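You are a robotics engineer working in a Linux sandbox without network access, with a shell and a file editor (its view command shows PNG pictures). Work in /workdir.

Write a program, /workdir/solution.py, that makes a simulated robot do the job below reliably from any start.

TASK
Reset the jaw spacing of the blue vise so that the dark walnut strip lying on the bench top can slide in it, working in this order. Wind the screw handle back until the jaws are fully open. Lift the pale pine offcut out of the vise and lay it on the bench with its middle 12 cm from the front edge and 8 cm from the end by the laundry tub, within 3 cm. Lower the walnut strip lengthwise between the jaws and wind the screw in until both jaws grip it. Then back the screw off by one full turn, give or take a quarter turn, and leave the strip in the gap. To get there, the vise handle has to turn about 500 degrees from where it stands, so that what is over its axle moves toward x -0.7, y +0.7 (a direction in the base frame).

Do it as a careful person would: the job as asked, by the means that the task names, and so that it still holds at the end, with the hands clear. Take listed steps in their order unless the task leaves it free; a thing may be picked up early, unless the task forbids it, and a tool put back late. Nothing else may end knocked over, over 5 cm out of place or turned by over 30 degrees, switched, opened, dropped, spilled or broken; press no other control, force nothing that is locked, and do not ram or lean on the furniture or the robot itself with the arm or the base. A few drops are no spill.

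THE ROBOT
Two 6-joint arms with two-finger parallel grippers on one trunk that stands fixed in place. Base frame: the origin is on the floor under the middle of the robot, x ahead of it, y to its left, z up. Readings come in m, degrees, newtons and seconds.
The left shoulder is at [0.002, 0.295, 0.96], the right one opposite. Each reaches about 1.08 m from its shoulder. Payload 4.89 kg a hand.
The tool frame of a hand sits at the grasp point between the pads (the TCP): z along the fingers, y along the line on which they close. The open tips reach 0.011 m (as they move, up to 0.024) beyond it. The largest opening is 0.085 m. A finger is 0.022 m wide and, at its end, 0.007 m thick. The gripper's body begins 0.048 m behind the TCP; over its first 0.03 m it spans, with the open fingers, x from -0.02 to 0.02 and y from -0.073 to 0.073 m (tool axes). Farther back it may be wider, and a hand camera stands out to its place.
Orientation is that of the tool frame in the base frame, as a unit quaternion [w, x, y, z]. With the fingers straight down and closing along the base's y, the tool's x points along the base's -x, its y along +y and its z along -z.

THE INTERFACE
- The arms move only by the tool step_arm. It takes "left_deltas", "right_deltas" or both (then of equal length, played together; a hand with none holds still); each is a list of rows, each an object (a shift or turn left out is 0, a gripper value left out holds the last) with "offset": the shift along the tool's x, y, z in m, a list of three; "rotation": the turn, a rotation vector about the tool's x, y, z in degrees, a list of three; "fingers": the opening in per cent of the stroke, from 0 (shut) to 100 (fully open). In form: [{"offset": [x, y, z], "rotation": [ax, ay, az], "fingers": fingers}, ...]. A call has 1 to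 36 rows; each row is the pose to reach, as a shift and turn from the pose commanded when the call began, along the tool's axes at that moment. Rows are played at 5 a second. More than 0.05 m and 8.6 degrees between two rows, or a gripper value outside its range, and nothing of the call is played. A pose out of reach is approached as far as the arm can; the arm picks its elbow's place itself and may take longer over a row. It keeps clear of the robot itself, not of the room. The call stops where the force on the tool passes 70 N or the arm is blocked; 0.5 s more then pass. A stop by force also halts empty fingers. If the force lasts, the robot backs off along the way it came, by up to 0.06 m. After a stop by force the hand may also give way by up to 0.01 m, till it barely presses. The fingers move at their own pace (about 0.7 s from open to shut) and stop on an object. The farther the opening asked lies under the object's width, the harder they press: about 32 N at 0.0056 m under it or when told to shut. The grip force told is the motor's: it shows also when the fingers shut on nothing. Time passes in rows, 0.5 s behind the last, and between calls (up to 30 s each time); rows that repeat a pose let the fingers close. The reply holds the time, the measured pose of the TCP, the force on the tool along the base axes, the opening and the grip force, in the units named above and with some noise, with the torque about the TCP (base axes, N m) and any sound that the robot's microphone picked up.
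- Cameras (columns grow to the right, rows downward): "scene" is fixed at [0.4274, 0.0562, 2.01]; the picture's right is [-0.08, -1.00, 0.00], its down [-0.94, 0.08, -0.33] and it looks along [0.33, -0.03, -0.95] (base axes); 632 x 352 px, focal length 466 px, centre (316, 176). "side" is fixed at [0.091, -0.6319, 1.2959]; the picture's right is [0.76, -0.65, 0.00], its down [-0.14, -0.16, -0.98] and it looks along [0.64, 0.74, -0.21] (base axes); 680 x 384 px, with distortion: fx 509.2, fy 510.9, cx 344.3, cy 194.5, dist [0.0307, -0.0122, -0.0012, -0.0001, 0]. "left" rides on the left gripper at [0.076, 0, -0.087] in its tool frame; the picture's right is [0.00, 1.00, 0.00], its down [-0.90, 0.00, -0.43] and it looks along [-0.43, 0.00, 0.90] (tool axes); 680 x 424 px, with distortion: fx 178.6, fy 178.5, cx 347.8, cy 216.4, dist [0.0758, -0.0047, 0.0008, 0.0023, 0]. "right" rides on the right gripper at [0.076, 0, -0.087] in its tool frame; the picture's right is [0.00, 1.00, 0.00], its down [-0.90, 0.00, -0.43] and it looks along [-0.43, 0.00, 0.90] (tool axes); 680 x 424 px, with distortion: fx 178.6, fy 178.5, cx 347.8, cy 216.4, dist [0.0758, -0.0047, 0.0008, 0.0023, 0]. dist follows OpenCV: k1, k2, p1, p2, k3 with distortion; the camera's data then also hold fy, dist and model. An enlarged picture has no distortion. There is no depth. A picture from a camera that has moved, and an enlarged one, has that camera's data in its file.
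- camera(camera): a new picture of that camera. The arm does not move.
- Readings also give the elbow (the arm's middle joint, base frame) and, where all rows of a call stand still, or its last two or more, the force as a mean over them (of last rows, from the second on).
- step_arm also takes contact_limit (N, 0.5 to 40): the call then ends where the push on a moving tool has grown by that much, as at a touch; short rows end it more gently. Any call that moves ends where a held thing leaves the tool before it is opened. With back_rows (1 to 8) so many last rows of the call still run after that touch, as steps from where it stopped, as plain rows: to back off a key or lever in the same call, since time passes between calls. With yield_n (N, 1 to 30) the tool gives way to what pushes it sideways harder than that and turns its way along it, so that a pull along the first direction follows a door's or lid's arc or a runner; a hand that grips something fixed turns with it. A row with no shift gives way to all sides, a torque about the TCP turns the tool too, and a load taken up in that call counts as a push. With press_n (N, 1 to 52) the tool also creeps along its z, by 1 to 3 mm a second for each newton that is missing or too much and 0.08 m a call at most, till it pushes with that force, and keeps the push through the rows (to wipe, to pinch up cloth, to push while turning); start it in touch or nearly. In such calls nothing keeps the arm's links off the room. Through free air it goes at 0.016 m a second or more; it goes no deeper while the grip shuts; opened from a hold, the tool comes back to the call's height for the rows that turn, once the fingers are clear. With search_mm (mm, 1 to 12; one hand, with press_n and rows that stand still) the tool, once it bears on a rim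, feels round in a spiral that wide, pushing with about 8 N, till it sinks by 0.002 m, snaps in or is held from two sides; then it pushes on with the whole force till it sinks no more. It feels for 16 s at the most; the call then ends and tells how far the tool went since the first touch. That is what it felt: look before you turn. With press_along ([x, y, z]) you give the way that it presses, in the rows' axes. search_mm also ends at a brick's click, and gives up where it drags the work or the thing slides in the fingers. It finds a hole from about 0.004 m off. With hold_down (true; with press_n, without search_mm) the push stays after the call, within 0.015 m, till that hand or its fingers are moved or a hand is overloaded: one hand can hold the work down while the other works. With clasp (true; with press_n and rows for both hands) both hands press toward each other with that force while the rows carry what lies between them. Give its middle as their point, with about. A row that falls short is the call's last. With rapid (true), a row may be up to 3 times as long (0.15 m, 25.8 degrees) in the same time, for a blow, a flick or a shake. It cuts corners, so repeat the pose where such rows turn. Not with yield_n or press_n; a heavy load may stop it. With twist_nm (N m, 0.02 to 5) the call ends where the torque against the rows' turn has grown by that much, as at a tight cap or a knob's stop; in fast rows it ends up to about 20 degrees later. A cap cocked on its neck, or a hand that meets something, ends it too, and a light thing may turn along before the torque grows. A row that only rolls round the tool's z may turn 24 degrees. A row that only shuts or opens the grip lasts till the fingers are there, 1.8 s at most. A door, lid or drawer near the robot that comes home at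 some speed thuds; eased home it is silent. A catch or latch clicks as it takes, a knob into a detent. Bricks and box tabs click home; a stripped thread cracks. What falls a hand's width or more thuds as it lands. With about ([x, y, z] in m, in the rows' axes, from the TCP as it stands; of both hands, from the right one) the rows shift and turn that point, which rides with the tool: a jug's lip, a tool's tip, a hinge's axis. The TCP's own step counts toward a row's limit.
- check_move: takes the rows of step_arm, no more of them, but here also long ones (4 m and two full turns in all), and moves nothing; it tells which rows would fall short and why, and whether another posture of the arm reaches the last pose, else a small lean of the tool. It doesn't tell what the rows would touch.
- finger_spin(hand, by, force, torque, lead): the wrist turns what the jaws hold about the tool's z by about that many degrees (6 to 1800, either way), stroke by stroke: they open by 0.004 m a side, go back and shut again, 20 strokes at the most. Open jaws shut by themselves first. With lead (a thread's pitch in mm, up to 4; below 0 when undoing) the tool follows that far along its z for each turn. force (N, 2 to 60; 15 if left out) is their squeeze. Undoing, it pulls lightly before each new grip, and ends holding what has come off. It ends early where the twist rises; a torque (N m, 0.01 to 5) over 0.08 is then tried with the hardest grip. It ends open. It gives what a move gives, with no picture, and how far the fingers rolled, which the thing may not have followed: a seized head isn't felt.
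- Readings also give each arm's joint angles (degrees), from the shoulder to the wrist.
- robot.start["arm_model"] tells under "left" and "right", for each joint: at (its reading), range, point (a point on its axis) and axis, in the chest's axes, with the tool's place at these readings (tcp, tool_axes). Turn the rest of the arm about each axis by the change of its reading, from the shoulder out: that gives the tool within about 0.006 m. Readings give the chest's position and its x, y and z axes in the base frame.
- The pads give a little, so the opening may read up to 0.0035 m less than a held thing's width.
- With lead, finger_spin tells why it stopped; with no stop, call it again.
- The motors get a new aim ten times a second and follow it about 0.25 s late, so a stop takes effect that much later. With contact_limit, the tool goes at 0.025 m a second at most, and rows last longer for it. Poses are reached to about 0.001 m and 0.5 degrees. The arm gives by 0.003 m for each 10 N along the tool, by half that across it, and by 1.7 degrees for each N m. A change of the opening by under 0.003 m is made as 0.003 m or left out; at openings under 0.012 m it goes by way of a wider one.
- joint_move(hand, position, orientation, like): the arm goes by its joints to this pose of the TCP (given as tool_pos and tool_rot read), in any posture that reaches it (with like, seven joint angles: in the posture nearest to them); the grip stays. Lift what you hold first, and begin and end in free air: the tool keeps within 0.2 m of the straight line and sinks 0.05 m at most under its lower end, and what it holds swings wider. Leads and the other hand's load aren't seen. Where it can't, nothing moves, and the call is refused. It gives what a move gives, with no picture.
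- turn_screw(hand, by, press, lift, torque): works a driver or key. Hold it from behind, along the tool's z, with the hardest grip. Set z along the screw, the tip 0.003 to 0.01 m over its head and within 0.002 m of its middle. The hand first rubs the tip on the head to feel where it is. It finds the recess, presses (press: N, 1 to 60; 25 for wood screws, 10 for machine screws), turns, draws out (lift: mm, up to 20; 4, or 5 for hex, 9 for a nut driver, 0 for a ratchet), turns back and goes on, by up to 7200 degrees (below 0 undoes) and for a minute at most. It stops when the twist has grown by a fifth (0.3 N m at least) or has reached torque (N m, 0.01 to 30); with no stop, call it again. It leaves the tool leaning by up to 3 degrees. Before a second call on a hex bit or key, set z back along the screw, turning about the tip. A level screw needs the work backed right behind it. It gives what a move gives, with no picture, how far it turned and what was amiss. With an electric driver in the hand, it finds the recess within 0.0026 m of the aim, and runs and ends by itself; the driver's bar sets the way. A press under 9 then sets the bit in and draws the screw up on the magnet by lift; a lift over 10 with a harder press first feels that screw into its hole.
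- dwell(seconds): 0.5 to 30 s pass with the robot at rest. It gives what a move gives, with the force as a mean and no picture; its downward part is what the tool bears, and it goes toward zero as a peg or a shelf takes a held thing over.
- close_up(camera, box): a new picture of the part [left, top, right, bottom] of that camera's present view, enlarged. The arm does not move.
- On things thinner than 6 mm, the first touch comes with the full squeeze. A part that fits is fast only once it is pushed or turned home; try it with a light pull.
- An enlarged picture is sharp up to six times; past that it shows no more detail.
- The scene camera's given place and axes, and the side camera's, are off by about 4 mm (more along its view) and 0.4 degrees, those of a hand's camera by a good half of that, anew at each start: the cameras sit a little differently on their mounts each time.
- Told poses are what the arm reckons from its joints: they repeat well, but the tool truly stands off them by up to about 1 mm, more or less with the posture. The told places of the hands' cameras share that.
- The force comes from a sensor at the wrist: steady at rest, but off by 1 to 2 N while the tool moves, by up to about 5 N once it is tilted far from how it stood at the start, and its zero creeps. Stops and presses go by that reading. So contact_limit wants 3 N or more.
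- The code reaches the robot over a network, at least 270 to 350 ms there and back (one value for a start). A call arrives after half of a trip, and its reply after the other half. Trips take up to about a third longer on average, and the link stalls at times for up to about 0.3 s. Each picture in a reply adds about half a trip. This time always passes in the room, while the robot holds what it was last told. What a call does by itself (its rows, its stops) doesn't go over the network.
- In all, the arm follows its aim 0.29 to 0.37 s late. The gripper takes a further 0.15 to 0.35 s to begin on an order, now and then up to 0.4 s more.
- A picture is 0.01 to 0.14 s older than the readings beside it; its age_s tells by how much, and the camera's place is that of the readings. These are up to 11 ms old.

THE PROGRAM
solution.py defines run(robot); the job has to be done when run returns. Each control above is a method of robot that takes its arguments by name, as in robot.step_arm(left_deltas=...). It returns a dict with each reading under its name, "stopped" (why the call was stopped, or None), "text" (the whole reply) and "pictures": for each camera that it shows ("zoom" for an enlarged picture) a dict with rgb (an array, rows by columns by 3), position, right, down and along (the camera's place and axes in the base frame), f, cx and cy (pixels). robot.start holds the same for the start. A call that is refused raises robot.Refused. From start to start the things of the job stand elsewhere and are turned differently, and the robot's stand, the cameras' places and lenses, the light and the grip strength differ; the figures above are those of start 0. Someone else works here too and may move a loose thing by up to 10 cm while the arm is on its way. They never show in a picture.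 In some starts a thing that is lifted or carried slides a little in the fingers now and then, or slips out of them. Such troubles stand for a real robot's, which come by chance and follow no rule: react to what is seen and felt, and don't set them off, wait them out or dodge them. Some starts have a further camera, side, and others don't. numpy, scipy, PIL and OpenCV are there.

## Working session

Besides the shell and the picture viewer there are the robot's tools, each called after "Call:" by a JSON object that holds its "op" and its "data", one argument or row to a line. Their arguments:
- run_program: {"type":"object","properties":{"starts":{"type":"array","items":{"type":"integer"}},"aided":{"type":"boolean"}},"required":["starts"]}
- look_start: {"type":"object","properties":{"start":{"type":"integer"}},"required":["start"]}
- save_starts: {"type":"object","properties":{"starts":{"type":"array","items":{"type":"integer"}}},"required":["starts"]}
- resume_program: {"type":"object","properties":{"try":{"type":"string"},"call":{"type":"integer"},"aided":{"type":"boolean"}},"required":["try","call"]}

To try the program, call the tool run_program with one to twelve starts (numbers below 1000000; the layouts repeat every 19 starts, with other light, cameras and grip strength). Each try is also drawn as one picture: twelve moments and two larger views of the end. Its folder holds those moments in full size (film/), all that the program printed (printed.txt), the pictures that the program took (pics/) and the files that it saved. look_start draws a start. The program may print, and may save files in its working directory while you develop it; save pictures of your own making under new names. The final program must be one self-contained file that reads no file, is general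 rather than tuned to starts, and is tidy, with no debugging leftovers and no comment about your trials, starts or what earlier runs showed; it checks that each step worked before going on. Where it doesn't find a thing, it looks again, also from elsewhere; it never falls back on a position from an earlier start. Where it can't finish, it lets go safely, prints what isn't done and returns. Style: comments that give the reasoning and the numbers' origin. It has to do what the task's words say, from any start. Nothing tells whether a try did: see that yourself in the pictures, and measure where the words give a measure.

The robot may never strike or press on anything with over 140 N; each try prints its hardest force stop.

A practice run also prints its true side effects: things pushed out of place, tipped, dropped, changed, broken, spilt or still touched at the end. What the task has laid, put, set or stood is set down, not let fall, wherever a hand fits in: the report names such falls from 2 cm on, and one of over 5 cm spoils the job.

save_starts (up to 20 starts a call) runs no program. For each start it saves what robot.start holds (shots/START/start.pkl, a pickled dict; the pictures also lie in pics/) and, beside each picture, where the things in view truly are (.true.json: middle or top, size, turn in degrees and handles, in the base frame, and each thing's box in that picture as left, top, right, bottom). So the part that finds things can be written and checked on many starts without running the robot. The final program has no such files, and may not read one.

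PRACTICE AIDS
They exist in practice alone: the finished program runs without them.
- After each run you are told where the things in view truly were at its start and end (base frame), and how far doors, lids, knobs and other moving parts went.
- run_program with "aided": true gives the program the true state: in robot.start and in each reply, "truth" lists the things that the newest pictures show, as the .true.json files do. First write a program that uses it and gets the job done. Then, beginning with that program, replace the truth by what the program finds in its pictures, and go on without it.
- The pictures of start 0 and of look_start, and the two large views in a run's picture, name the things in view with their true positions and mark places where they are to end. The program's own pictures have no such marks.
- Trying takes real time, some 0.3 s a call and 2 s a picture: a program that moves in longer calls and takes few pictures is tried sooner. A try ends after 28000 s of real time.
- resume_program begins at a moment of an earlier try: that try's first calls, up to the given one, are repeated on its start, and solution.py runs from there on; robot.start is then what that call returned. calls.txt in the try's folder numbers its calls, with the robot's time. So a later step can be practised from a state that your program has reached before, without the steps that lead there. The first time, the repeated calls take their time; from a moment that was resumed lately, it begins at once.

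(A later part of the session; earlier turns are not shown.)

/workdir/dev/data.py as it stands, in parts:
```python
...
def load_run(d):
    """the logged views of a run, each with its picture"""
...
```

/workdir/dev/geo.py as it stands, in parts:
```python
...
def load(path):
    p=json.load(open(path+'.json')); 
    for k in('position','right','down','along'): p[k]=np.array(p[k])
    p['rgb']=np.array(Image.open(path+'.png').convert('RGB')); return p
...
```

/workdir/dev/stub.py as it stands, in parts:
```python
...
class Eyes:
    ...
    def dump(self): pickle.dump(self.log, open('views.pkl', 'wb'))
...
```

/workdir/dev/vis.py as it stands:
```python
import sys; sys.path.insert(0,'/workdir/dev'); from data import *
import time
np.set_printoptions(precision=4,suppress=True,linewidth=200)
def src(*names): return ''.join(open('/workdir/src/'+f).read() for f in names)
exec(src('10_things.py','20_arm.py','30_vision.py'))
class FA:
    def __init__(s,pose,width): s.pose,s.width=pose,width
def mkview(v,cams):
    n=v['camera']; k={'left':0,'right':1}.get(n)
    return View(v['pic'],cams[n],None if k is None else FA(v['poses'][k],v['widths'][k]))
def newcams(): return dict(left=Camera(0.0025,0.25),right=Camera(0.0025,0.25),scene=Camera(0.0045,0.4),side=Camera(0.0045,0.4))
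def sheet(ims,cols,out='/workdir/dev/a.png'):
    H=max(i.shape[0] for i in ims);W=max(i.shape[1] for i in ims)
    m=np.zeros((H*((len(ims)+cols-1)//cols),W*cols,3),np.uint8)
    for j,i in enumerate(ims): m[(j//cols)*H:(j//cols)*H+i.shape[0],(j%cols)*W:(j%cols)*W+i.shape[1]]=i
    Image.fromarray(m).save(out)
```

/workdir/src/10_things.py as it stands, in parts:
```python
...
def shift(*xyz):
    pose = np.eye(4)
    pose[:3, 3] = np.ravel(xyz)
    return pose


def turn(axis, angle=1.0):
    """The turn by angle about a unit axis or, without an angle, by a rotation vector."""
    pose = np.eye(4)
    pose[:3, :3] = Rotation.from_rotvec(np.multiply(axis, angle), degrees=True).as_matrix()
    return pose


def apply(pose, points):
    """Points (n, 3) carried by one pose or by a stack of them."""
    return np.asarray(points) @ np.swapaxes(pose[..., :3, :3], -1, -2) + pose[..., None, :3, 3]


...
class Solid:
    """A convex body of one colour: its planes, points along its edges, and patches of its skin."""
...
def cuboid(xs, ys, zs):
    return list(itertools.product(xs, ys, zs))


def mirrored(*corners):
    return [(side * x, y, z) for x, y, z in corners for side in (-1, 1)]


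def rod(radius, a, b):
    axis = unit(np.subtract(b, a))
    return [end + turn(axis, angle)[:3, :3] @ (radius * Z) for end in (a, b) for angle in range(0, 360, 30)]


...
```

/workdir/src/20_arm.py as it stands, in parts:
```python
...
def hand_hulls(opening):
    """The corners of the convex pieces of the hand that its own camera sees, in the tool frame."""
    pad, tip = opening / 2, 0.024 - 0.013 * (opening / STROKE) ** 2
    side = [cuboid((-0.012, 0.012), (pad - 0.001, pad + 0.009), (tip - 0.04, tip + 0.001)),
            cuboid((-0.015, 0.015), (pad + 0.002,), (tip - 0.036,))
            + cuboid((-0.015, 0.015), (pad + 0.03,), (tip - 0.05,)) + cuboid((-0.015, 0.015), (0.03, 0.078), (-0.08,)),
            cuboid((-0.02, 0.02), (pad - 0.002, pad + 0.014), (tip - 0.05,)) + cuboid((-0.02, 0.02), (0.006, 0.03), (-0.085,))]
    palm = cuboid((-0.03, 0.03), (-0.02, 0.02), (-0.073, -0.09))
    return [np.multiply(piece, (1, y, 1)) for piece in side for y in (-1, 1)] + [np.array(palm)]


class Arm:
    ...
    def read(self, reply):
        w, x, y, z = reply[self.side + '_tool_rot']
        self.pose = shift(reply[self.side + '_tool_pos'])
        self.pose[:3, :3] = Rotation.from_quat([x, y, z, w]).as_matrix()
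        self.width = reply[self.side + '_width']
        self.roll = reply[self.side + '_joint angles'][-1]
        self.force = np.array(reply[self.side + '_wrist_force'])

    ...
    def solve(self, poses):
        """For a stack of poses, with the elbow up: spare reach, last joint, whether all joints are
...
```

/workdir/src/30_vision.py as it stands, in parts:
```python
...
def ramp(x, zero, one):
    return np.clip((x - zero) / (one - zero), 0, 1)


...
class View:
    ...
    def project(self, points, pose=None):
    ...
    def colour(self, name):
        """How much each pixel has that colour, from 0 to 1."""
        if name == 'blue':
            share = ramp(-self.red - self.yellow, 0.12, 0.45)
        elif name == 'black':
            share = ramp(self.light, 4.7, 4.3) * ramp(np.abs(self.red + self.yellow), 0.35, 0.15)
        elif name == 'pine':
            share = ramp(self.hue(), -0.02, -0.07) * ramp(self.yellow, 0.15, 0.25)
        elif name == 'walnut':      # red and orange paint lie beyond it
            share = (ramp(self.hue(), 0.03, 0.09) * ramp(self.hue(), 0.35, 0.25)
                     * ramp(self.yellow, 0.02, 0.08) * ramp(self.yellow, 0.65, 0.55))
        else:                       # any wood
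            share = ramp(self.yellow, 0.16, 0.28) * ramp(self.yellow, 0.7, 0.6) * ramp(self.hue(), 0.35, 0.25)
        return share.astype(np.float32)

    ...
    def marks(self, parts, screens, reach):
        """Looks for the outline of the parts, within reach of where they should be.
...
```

View /workdir/dev/a.png

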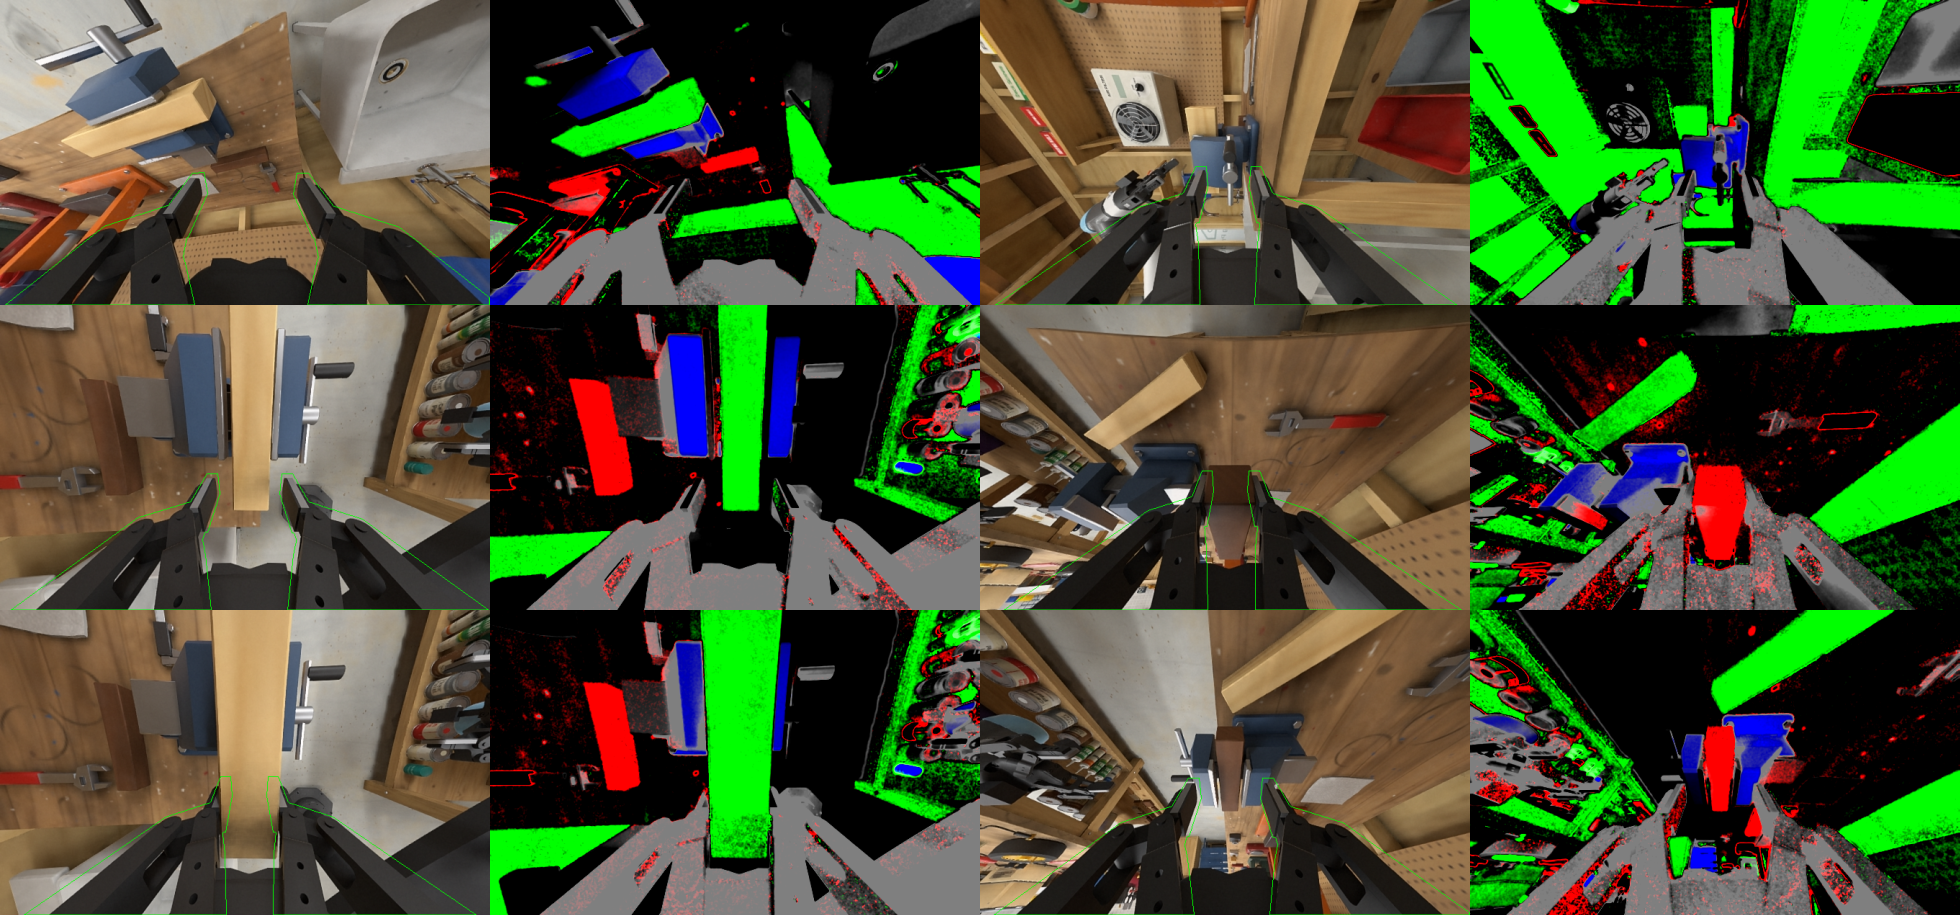

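```bash
cd /workdir; python3 - <<'E'
s=open('/workdir/src/20_arm.py').read()
s=s.replace("palm = cuboid((-0.03, 0.03), (-0.02, 0.02), (-0.073, -0.09))","palm = cuboid((-0.02, 0.02), (-0.02, 0.02), (-0.056, -0.09))")
open('/workdir/src/20_arm.py','w').write(s)
s=open('/workdir/src/30_vision.py').read()
s=s.replace("ramp(self.yellow, 0.02, 0.08) * ramp(self.yellow, 0.65, 0.55)","ramp(self.yellow, 0.05, 0.12) * ramp(self.yellow, 0.65, 0.55)")
open('/workdir/src/30_vision.py','w').write(s)
E
cat > dev/calib.py <<'E'
exec(open('/workdir/dev/vis.py').read())
D=dict(fx=.076,fy0=-.025,fy1=.135,fz=-.058, bx=.04,by0=-.005,by1=.125,bz=.025,
 jx=.055,ch=.003,pl=.007,top=.078,jy=.037,jby=.085,jbz=0.0, px=.057,pz=.05,
 ax=.033,ay0=.07,ay1=.135,az=.034, sx=.024, my=.032,mm=.043,mmz=.035,mb=.040,mz=-.022, hr=.014,hy=.085,br=.006,bl=.075,bary=.07,kr=.0085,cr=.06,ky=.126)
if os.path.exists('dev/dims.json') and 'fresh' not in sys.argv: D.update(json.load(open('dev/dims.json')))
def corners(D):
    g=type('G',(),D)
    return [(0,'blue',cuboid((-g.fx,g.fx),(g.fy0,g.fy1),(-.07,g.fz))),
     (0,'blue',cuboid((-g.bx,g.bx),(g.by0,g.by1),(g.fz-.001,g.bz))),
     (0,'blue',mirrored((g.jx-g.ch,g.pl,g.top),(g.jx-g.ch,g.jy,g.top),(g.jx,g.pl,g.top-g.ch),(g.jx,g.jy+g.ch*(g.jby-g.jy)/(g.top-g.jbz),g.top-g.ch),(g.jx,g.pl,g.jbz),(g.jx,g.jby,g.jbz))),
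     (0,None,cuboid((-g.px,g.px),(0,g.pl),(g.pz,g.top))),
     (0,None,cuboid((-g.ax,g.ax),(g.ay0,g.ay1),(g.az-.008,g.az))),
     (1,None,cuboid((-g.sx,g.sx),(-g.pl,.06),(-.012,.03))),
     (1,None,cuboid((-g.px,g.px),(0,-g.pl),(g.pz,g.top))),
     (1,'blue',mirrored((g.jx-g.ch,-g.pl,g.top),(g.jx-g.ch,-g.my,g.top),(g.jx,-g.pl,g.top-g.ch),(g.jx,-g.my-g.ch*(g.mm-g.my)/(g.top-g.mmz),g.top-g.ch),(g.jx,-g.mm,g.mmz),(g.jx,-g.mb,g.mz),(g.jx,-g.pl,g.mz))),
     (2,None,rod(g.hr,(0,-.035,0),(0,-g.hy,0))),
     (2,None,rod(g.br,(-g.bl,-g.bary,0),(g.bl,-g.bary,0))),
     (2,'black',rod(g.kr,(g.cr,-g.bary-g.br,0),(g.cr,-g.ky,0)))]
FACE=0.5734
def frames(T,now,dy=0,g0=.0484):
    piv=np.array(T['vise handle']['pivot']); u=(piv[0]-piv[1])/2**.5; u=0.75 if u>.73 else .7
    F=turn(Z,-45)@shift(u,FACE+dy,.97); M=F@shift(0,-(g0-now/360*.006),0)
    return [F,M,M@turn(Y,-(720-now))]
def blocks(v,last):
    for n in('pine offcut','walnut offcut'):
        if n in v['T']: last[n]=v['T'][n]
    return [(shift(x['centre'])@turn(Z,x['yaw']),Solid(None,cuboid(*[(-s/2,s/2) for s in x['size']]))) for x in last.values()]
data=[]
for d in sorted(glob.glob('runs/015*')):
    L=load_run(d); cams=newcams(); last={}; now=499.8; T0=L[0]['T']
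    for v in L:
        if 'vise handle' in v['T']: now=v['T']['vise handle']['now']
        scr=blocks(v,last)
        if v['tag']=='start' or v['camera']=='scene' or v['widths'][0]<.05 and v['camera']=='left': continue
        if np.linalg.norm(v['pic']['position']-[.88,-.11,1.03])>.36: continue
        data.append((mkview(v,cams),T0,now,scr,v['file']))
print(len(data))
names=list(D); allc=list({id(x[0].camera):x[0].camera for x in data}.values())
def bary(solid,C):
    C=np.array(C,float); W=np.zeros((len(solid.edge),len(C)))
    for k,(p,t) in enumerate(zip(solid.edge,solid.tangent)):
        on=np.flatnonzero(np.linalg.norm(np.cross(C-p,t),axis=1)<1e-7); s=(C[on]-p)@t; a,b=on[s.argmin()],on[s.argmax()]; w=-s.min()/(s.max()-s.min()); W[k,a]=1-w; W[k,b]=w
    return W
x0=np.array([D[n] for n in names]+[0,.0484]); slack=np.r_[np.full(len(names),.003),.001,.0003,np.concatenate([c.slack for c in allc])]
x=np.zeros(len(slack)); n=len(x0)
for it,reach in enumerate((.008,.006,.004,.003,.003,.002,.002)):
    p=x0+x[:n]; CS=corners(dict(zip(names,p))); S=[Solid(c,C) for _,c,C in CS]; Ws=[bary(s,C[2]) for s,C in zip(S,CS)]
    M=[]
    for view,T0,now,scr,f in data:
        Fr=frames(T0,now,*p[-2:]); part,local,across,step,w=view.marks([(Fr[c[0]],s) for c,s in zip(CS,S)],scr,reach)
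        idx=np.array([np.argmin(np.abs(S[i].edge-l).sum(1)) for i,l in zip(part,local)]); off=np.cumsum([0]+[len(s.edge) for s in S])
        M.append((np.array([CS[i][0] for i in part]),off[part]+idx,across,step,w,part))
    def misses(x):
        p=x0+x[:n]; E=np.concatenate([W@np.array(C[2]) for W,C in zip(Ws,corners(dict(zip(names,p))))])
        for i,c in enumerate(allc): c.mount=x[n+6*i:n+6*i+6]
        return np.concatenate([(view.project(apply(np.array(frames(T0,now,*p[-2:]))[m[0]],E[m[1]][:,None])[:,0])*m[2]).sum(1)-m[3] for (view,T0,now,_,_),m in zip(data,M)])
    w=np.concatenate([m[4]*40/max(len(m[4]),40) for m in M])
    r=misses(x); J=np.transpose([misses(x+.01*s)-r for s in np.diag(slack)])/.01
    for scale in np.array([4,2,1,1,1])*max(.6,reach/.004):
        r=misses(x); t=w/(1+(r/scale)**2)**2; N=J.T@(J*t[:,None])+np.eye(len(x)); x=x-slack*np.linalg.solve(N,J.T@(t*r)+x/slack)
    r=misses(x); print(reach,len(r),np.mean((abs(r)<1.5)&(np.concatenate([m[4] for m in M])>.3)),np.median(abs(r)))
p=x0+x[:n]; sd=slack*np.sqrt(np.diag(np.linalg.inv(N)))
print(', '.join('%s %.1f(%.1f)'%(a,b*1e3,c*1e3) for a,b,c in zip(names+['dy','g0'],p,sd)))
for c in allc: print(c.mount*[1e3,1e3,1e3,1,1,1])
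json.dump(dict(zip(names,p)),open('dev/dims.json','w'))
k=0; ims=[]; seenf=set()
for (view,T0,now,scr,f),m in zip(data,M):
    rr=r[k:k+len(m[3])]; k+=len(m[3])
    if not any(s in f for s in('2/pics/003','2/pics/011','2/pics/016','2/pics/021','2/pics/089','2/pics/112','2/pics/014','2/pics/154','2/pics/070')): continue
    E=np.concatenate([W@np.array(C[2]) for W,C in zip(Ws,corners(dict(zip(names,p))))])
    q=view.project(apply(np.array(frames(T0,now,*p[-2:]))[m[0]],E[m[1]][:,None])[:,0]); c=(q.min(0)+q.max(0))/2; sc=min(600/(np.ptp(q[:,0])+20),480/(np.ptp(q[:,1])+20))
    A=np.array([[sc,0,320-sc*c[0]],[0,sc,250-sc*c[1]]]); im=cv2.warpAffine(view.rgb.astype(np.uint8),A,(640,500),flags=cv2.INTER_CUBIC)
    for a,e,ww in zip(q@A[:,:2].T+A[:,2],rr,m[4]): cv2.circle(im,tuple(np.round(a).astype(int).tolist()),2,(255,0,0) if ww<.3 else (0,255,0) if abs(e)<1 else (255,255,0),-1)
    ims.append(im)
sheet(ims,3)
E
time python3 dev/calib.py fresh
```

```text
51Traceback (most recent call last):
  File "/workdir/dev/calib.py", line 58, in <module>
    r=misses(x); J=np.transpose([misses(x+.01*s)-r for s in np.diag(slack)])/.01
  File "/workdir/dev/calib.py", line 56, in misses
    return np.concatenate([(view.project(apply(np.array(frames(T0,now,*p[-2:]))[m[0]],E[m[1]][:,None])[:,0])*m[2]).sum(1)-m[3] for (view,T0,now,_,_),m in zip(data,M)])
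                                               ~~~~~~~~~~~~~~~~~~~~~~~~~~~~~~~~^^^^^^
IndexError: arrays used as indices must be of integer (or boolean) type

real	0m4.367s
user	0m3.911s
sys	0m0.608s
```

View /workdir/dev/a.png

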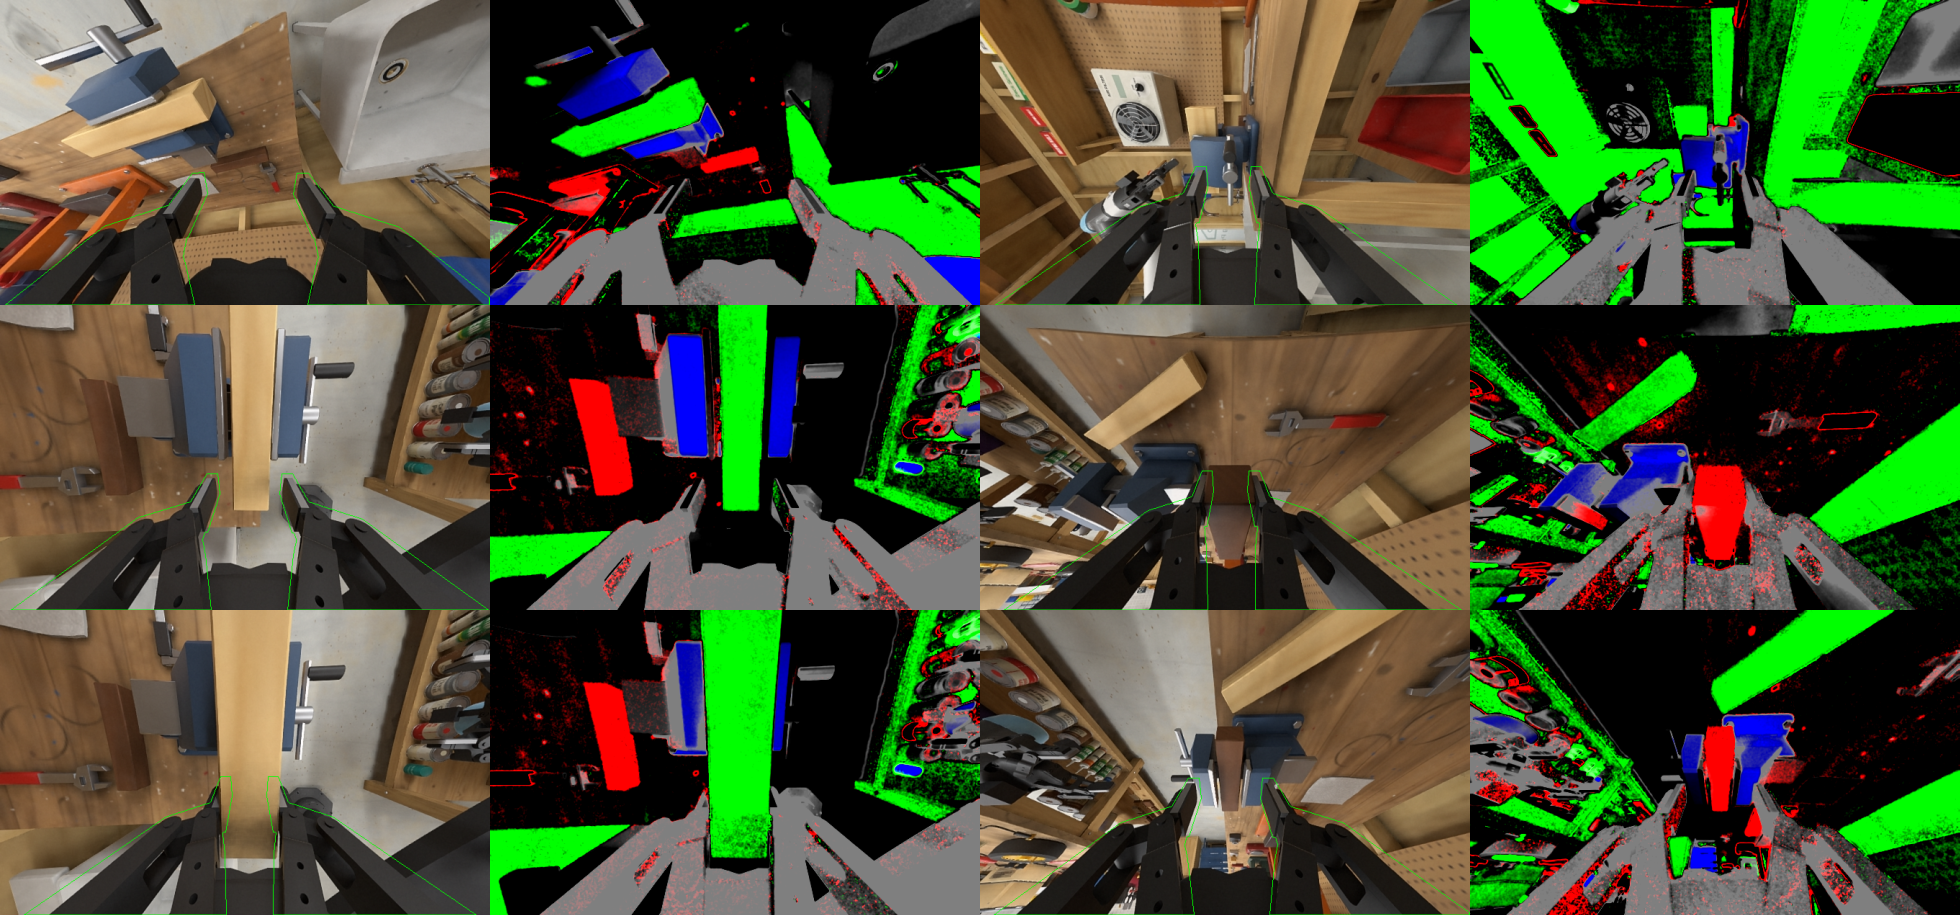

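```bash
cd /workdir; ls; ls src dev; wc -l src/*.py dev/*.py; cat src/10_things.py
```

```text
dev
pics
runs
shots
solution.py
src
start0
dev:
a.png
b.png
base.py
c.png
calib.py
data.py
diag.py
geo.py
m0.png
m1.png
m2.png
m3.png
mont.py
plantest.py
skew.py
stats.py
stub.py
t1.py
vis.py

src:
10_things.py
20_arm.py
30_vision.py
40_crank.py
50_plan.py
60_job.py
  171 src/10_things.py
  196 src/20_arm.py
  212 src/30_vision.py
  105 src/40_crank.py
  213 src/50_plan.py
  203 src/60_job.py
   78 dev/base.py
   75 dev/calib.py
   10 dev/data.py
   14 dev/diag.py
   22 dev/geo.py
    8 dev/mont.py
   33 dev/plantest.py
   27 dev/skew.py
   33 dev/stats.py
   42 dev/stub.py
    7 dev/t1.py
   16 dev/vis.py
 1465 total
"""Reset the blue vise so that the walnut strip can slide in it.

The right hand works the crank, the left hand moves the wood. Lengths are in m, angles in degrees,
and a pose is a 4 x 4 matrix in the base frame unless its name says otherwise.
"""
import itertools

import cv2
import numpy as np
from scipy.spatial import ConvexHull
from scipy.spatial.transform import Rotation

X, Y, Z = np.eye(3)


class Trouble(Exception):
    """A step can't be done; the text says why."""


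# ---------------------------------------------------------------- geometry

def unit(v):
    v = np.asarray(v, float)
    return v / np.linalg.norm(v, axis=-1, keepdims=True)


def wrap(angle):
    return (angle + 180) % 360 - 180


def shift(*xyz):
    pose = np.eye(4)
    pose[:3, 3] = np.ravel(xyz)
    return pose


def turn(axis, angle=1.0):
    """The turn by angle about a unit axis or, without an angle, by a rotation vector."""
    pose = np.eye(4)
    pose[:3, :3] = Rotation.from_rotvec(np.multiply(axis, angle), degrees=True).as_matrix()
    return pose


def apply(pose, points):
    """Points (n, 3) carried by one pose or by a stack of them."""
    return np.asarray(points) @ np.swapaxes(pose[..., :3, :3], -1, -2) + pose[..., None, :3, 3]


def between(a, b):
    """The shift and the rotation vector that lead from pose a to pose b, in a's axes."""
    step = np.linalg.solve(a, b)
    return step[:3, 3], Rotation.from_matrix(step[:3, :3]).as_rotvec(degrees=True)


def heading(pose):
    return np.degrees(np.arctan2(pose[1, 0], pose[0, 0]))


def leaning(lean, camera_ahead):
    """Fingers that close along y and point down, leaning toward +x.

    The hand camera stands out on the tool's +x side: ahead of and above the fingers, or else
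    behind and beneath them.
    """
    return turn(Y, 180 - lean) @ turn(Z, 180 * camera_ahead)


def box_distance(points, pose, half):
    beyond = np.abs((points - pose[:3, 3]) @ pose[:3, :3]) - half
    return np.linalg.norm(np.maximum(beyond, 0), axis=-1) + np.minimum(beyond.max(axis=-1), 0)


# ---------------------------------------------------------------- the things

class Solid:
    """A convex body of one colour: its planes, points along its edges, and patches of its skin."""

    def __init__(self, colour, corners, grain=0.01):
        self.colour = colour
        corners = np.array(corners, float)
        hull = ConvexHull(corners)
        self.planes = np.unique(hull.equations.round(7), axis=0)
        edge, tangent, skin, patches = [], [], [], []
        for i, (face, neighbours) in enumerate(zip(hull.simplices, hull.neighbors)):
            normal = hull.equations[i, :3]
            for k, other in enumerate(neighbours):
                if other > i and normal @ hull.equations[other, :3] < 0.99:
                    a, b = corners[np.delete(face, k)]
                    count = int(np.linalg.norm(b - a) / 0.004) + 1
                    edge += [a + (b - a) * (j + 0.5) / count for j in range(count)]
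                    tangent += [unit(b - a)] * count
            a, b, c = corners[face]
            area = np.linalg.norm(np.cross(b - a, c - a)) / 2
            count = max(round(area / grain ** 2), 1)
            for j in range(count):      # golden-ratio steps spread the patches evenly
                r, s = np.sqrt((j + 0.5) / count), (0.5 + 0.618 * j) % 1
                skin.append(a + r * (b - a) + r * s * (c - b))
                patches.append(normal * area / count)
        self.edge, self.tangent, self.skin, self.patches = map(np.array, (edge, tangent, skin, patches))


def cuboid(xs, ys, zs):
    return list(itertools.product(xs, ys, zs))


def mirrored(*corners):
    return [(side * x, y, z) for x, y, z in corners for side in (-1, 1)]


def rod(radius, a, b):
    axis = unit(np.subtract(b, a))
    return [end + turn(axis, angle)[:3, :3] @ (radius * Z) for end in (a, b) for angle in range(0, 360, 30)]


class Block:
    """A piece of wood. Its frame has x along its length and z toward its upper face."""

    def __init__(self, name, size):
        self.name, self.size, self.pose = name, np.array(size), None

    def box(self):
        return self.pose, self.size / 2

    def outline(self):
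        """Points 2 cm apart on the four long edges, in the block's frame."""
        return np.array(list(itertools.product(np.linspace(-1, 1, 11), (-1, 1), (-1, 1)))) * self.size / 2


class Vise:
    """The vise and its bench. Sizes were triangulated from hand camera pictures.

    The frame sits where the screw's axis meets the fixed jaw's face: x runs along the jaws, to the
    right for someone facing the handle, and y along the screw, into the bench. angle is the knob's
    direction from +x toward +z; the jaws open as it grows.
    """
    PITCH = 0.006           # the jaw's travel in one turn
    CRANK = 0.060           # from the screw's axis to the knob's
    KNOB_END = 0.126        # from the sliding jaw's face out to the knob's free end
    BENCH = -0.070          # heights over the screw: the bench top,
    FLOOR = 0.030           # the steel slide that work rests on,
    TOP = 0.078             # and the jaws' top

    def __init__(self, frame):
        self.frame, self.gap, self.angle = frame, 0.043, 0.0
        self.front, self.end = -0.06, -0.5      # the bench's edges; generous until they are seen
        self.clutter = []                       # boxes round the tools that lie on the bench

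    def turned_to(self, angle):
        self.gap += (angle - self.angle) / 360 * self.PITCH
        self.angle = angle

    def local(self, pose):
        return np.linalg.solve(self.frame, pose)

    def boxes(self):
        """What hands and wood have to stay clear of, as (pose, half size)."""
        gap, bench = self.gap, self.BENCH
        spans = [
            ((self.end, 2.0), (self.front, 0.7), (-1.0, bench)),            # bench
            ((-1.0, 2.0), (self.front + 0.6, 1.0), (-1.0, 1.0)),            # wall
            ((-0.2, 2.0), (self.front + 0.42, 1.0), (bench + 0.4, 1.0)),    # what hangs on it
            ((-0.08, 0.08), (-0.025, 0.135), (bench, bench + 0.025)),       # foot
            ((-0.056, 0.056), (0.0, 0.15), (bench, 0.034)),                 # body and anvil
            ((-0.056, 0.056), (0.0, 0.07), (0.0, 0.06)),                    # the fixed jaw's back
            ((-0.056, 0.056), (0.0, 0.04), (0.0, self.TOP)),                # fixed jaw
            ((-0.056, 0.056), (-gap - 0.05, -gap), (-0.022, self.TOP)),     # sliding jaw
            ((-0.025, 0.025), (-gap, 0.0), (-0.01, self.FLOOR)),            # slide
            ((-0.078, 0.078), (-gap - self.KNOB_END, -gap - 0.05), (-0.078, 0.078)),    # handle's sweep
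        ]
        return [(self.frame @ shift(np.mean(s, axis=1)), np.ptp(s, axis=1) / 2) for s in spans]
```

```bash
cd /workdir; cat src/20_arm.py
```

```text
# ---------------------------------------------------------------- the arms

STROKE = 0.085          # the fingers' largest opening
REACH_SPARE = 0.006     # kept short of a straight elbow, where the arm tracks badly
ROLL_SPARE = 5          # kept short of a joint's end


def hand_spheres(opening):
    """The hand as spheres (x, y, z, radius) in the tool frame, from its data sheet and pictures."""
    tip = 0.024 - 0.013 * (min(opening, 0.04) / STROKE) ** 2     # the tips advance as they shut
    spheres = [(0, 0, -0.075, 0.03), (0.082, 0, -0.099, 0.025), (0.05, 0, -0.105, 0.015),
               (-0.042, 0, -0.09, 0.025)] + [(0, 0, z, 0.04) for z in (-0.11, -0.15, -0.19)]
    for side in (-1, 1):
        pad = side * opening / 2
        spheres += [(x, pad + side * 0.004, z, 0.004) for x in (-0.007, 0.007) for z in (tip - 0.004, 0.004)]
        spheres += [(0, pad + side * 0.011, -0.012, 0.011), (0, pad + side * 0.018, -0.036, 0.016),
                    (0, side * 0.053, -0.065, 0.02)]
    return np.array(spheres)


def hand_hulls(opening):
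    """The corners of the convex pieces of the hand that its own camera sees, in the tool frame."""
    pad, tip = opening / 2, 0.024 - 0.013 * (opening / STROKE) ** 2
    side = [cuboid((-0.012, 0.012), (pad - 0.001, pad + 0.009), (tip - 0.04, tip + 0.001)),
            cuboid((-0.015, 0.015), (pad + 0.002,), (tip - 0.036,))
            + cuboid((-0.015, 0.015), (pad + 0.03,), (tip - 0.05,)) + cuboid((-0.015, 0.015), (0.03, 0.078), (-0.08,)),
            cuboid((-0.02, 0.02), (pad - 0.002, pad + 0.014), (tip - 0.05,)) + cuboid((-0.02, 0.02), (0.006, 0.03), (-0.085,))]
    palm = cuboid((-0.02, 0.02), (-0.02, 0.02), (-0.056, -0.09))
    return [np.multiply(piece, (1, y, 1)) for piece in side for y in (-1, 1)] + [np.array(palm)]


class Arm:
    """One arm: its kinematics, ways through the room, and the calls that move it."""

    def __init__(self, robot, side):
        self.robot, self.side = robot, side
        model = robot.start['arm_model'][side]
        point, axis = np.array(model['point']), np.array(model['axis'])
        self.base = np.array(robot.start['chest position']) + point[0]
        self.sense = axis[0][2]                 # the two arms mirror each other
        self.upper = np.linalg.norm(np.cross(point[3] - point[1], axis[1]))
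        self.fore = np.linalg.norm(np.cross(point[4] - point[3], axis[1]))
        self.offset = (point[5] - point[0]) @ axis[1]
        self.link = abs((point[6] - point[5]) @ axis[5])
        self.hand = abs((model['tcp'] - point[5]) @ axis[6])
        self.range = np.array(model['range'])[[0, 1, 4, 6]]
        self.read(robot.start)
        self.aim = self.pose

    def read(self, reply):
        w, x, y, z = reply[self.side + '_tool_rot']
        self.pose = shift(reply[self.side + '_tool_pos'])
        self.pose[:3, :3] = Rotation.from_quat([x, y, z, w]).as_matrix()
        self.width = reply[self.side + '_width']
        self.roll = reply[self.side + '_joint angles'][-1]
        self.force = np.array(reply[self.side + '_wrist_force'])

    # -- kinematics

    def solve(self, poses):
        """For a stack of poses, with the elbow up: spare reach, last joint, whether all joints are
        in range, and the centres of spheres of 0.055 m that cover wrist and forearm."""
        z = poses[:, :3, 2]
        wrist = poses[:, :3, 3] - self.hand * z - self.base
        radius = np.maximum(np.hypot(wrist[:, 0], wrist[:, 1]), 0.2)
        pan = np.arctan2(wrist[:, 1], wrist[:, 0]) - np.arcsin(self.offset / radius)
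        out = np.c_[np.cos(pan), np.sin(pan), 0 * pan]
        across = np.cross(Z, out)
        link = unit(np.cross(z, across))
        knee = wrist - self.link * link
        ahead, up = (knee * out).sum(1), knee[:, 2]
        span = np.hypot(ahead, up)
        bend = np.arccos(np.clip((span ** 2 - self.upper ** 2 - self.fore ** 2)
                                 / (2 * self.upper * self.fore), -1, 1))
        lift = np.arctan2(ahead, up) - np.arctan2(self.fore * np.sin(bend), self.upper + self.fore * np.cos(bend))
        pitch = lift + bend + np.pi / 2 - np.arctan2((link * out).sum(1), link[:, 2])
        x = poses[:, :3, 0]
        roll = self.sense * np.arctan2((np.cross(x, link) * z).sum(1), -(link * x).sum(1))
        joints = np.degrees(np.c_[self.sense * pan, lift, pitch, roll])
        fits = ((joints > self.range[:, 0] + ROLL_SPARE) & (joints < self.range[:, 1] - ROLL_SPARE)).all(1)
        fits &= np.abs((z * across).sum(1)) < 0.97      # 14 degrees from the wrist's singular line
        elbow = self.upper * (np.sin(lift)[:, None] * out + np.cos(lift)[:, None] * Z)
        fore_end = knee - self.offset * across
        body = [wrist - 0.01 * z, knee - 0.01 * link, (knee + fore_end) / 2]
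        body += [fore_end + t * (elbow - fore_end) for t in (0, 0.25, 0.5)]
        return self.upper + self.fore - span, joints[:, 3], fits, np.stack(body, 1) + self.base

    def with_roll(self, pose, roll):
        """The pose turned about its z until the last joint reads roll."""
        return pose @ turn(Z, self.sense * (roll - self.solve(pose[None])[1][0]))

    def in_reach(self, pose):
        """The pose, drawn toward the shoulder as far as the reach demands."""
        for _ in range(4):
            lack = REACH_SPARE + 0.009 - self.solve(pose[None])[0][0]      # more than any plan's margin
            if lack <= 0:
                break
            pose = shift(unit((self.base - pose[:3, 3]) * [1, 1, 0]) * lack * 1.1) @ pose
        return pose

    def clearance(self, poses, boxes, opening):
        """For each pose, the room between the boxes and the arm; -1 for a pose that it can't take."""
        poses = np.asarray(poses)
        spare, _, fits, body = self.solve(poses)
        spheres = hand_spheres(opening)
        able = fits & (spare >= REACH_SPARE)
        points = np.concatenate([apply(poses[able], spheres[:, :3]), body[able]], axis=1)
        radii = np.r_[spheres[:, 3], np.full(body.shape[1], 0.055)]
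        room = np.full(len(poses), -1.0)
        room[able] = np.min([(box_distance(points, *box) - radii).min(1) for box in boxes], axis=0)
        return room

    def steady(self, way):
        """Whether a way keeps off the last joint's end, where the wrist would have to spin round."""
        return np.abs(np.diff(self.solve(np.array(way))[1])).max(initial=0) < 90

    # -- ways: lists of poses, one for each row

    @staticmethod
    def line(a, b, step=0.02, twist=5):
        offset, spin = between(a, b)
        count = int(max(np.linalg.norm(offset) / step, np.linalg.norm(spin) / twist)) + 1
        return [a @ shift(offset * t) @ turn(spin * t) for t in np.arange(1, count + 1) / count]

    def sweep(self, a, b):
        """A straight way on which the last joint goes evenly from its first to its last angle,
        the long way round if its end lies in the short one."""
        first, last = self.solve(np.array([a, b]))[1]
        axis = np.cross(a[:3, 2], b[:3, 2])
        tilt = np.degrees(np.arctan2(np.linalg.norm(axis), a[:3, 2] @ b[:3, 2]))
        axis = axis / max(np.linalg.norm(axis), 1e-9)
        offset = b[:3, 3] - a[:3, 3]
        for count in itertools.count(int(max(np.linalg.norm(offset) / 0.035, abs(last - first) / 8, tilt / 8)) + 1, 2):
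            way = [a]
            for t in np.arange(1, count + 1) / count:
                pose = turn(axis, tilt * t) @ a
                pose[:3, 3] = a[:3, 3] + offset * t
                way.append(self.with_roll(self.in_reach(pose), first + (last - first) * t))
            steps = [between(p, q) for p, q in zip(way, way[1:])]
            if all(np.linalg.norm(s) < 0.045 and np.linalg.norm(r) < 8.2 for s, r in steps) or count > 150:
                return way[1:]

    def route(self, goal, boxes, opening):
        """A way for the empty hand: straight if that is clear, else up, across and down."""
        start = self.pose
        ends = self.clearance([start, goal], boxes, opening)
        if ends[1] < 0:
            return None
        room = min(0.02, 0.6 * ends[1], 0.6 * ends[0] if ends[0] > 0 else -1)
        for rise in (0, 0.05, 0.1, 0.15, 0.2):
            height = min(start[2, 3], goal[2, 3]) + rise
            stops = [self.in_reach(shift(0, 0, max(height - p[2, 3], 0)) @ p) for p in (start, goal)]
            way = self.sweep(start, stops[0]) + self.sweep(*stops) + self.sweep(stops[1], goal)
            free = self.clearance(way, boxes, opening)
            # A hand that starts in touch with something has four rows to get away from it.
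            if free[4:].min(initial=1) >= (room if room > 0 else min(0.01, 0.6 * ends[1])) and free[:4].min() >= room:
                return way
        return None

    # -- calls

    def play(self, way, opening=None, loaded=False, **options):
        """Run through the poses; returns why the robot stopped early, or None.

        Rows count from the commanded pose. In free air the measured pose stands in for it, which
        also takes out any drift. Under load the two differ by the arm's give, and the command is kept.
        """
        for first in range(0, len(way), 20):        # 20 rows turn by less than 180 degrees
            origin = self.aim if loaded or first else self.pose
            rows = []
            for pose in way[first:first + 20]:
                offset, spin = between(origin, pose)
                rows.append({'offset': offset.tolist(), 'rotation': spin.tolist()})
                if opening is not None:
                    rows[-1]['fingers'] = 100 * opening / STROKE
            reply = self.robot.step_arm(**{self.side + '_deltas': rows}, **options)
            self.read(reply)
            self.aim = self.pose if reply['stopped'] else way[first:first + 20][-1]
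            if reply['stopped']:
                return reply['stopped']
        return None

    def fingers(self, opening):
        self.play([self.aim] * 2, opening, loaded=True)

    def travel(self, goal, boxes, opening):
        """Take the empty hand to goal; False if there is no clear way."""
        way = self.route(goal, boxes, opening)
        if way is None:
            return False
        stop = self.play(way + [goal], opening)
        if stop:
            raise Trouble(f'the {self.side} arm met something on its way ({stop})')
        return True
```

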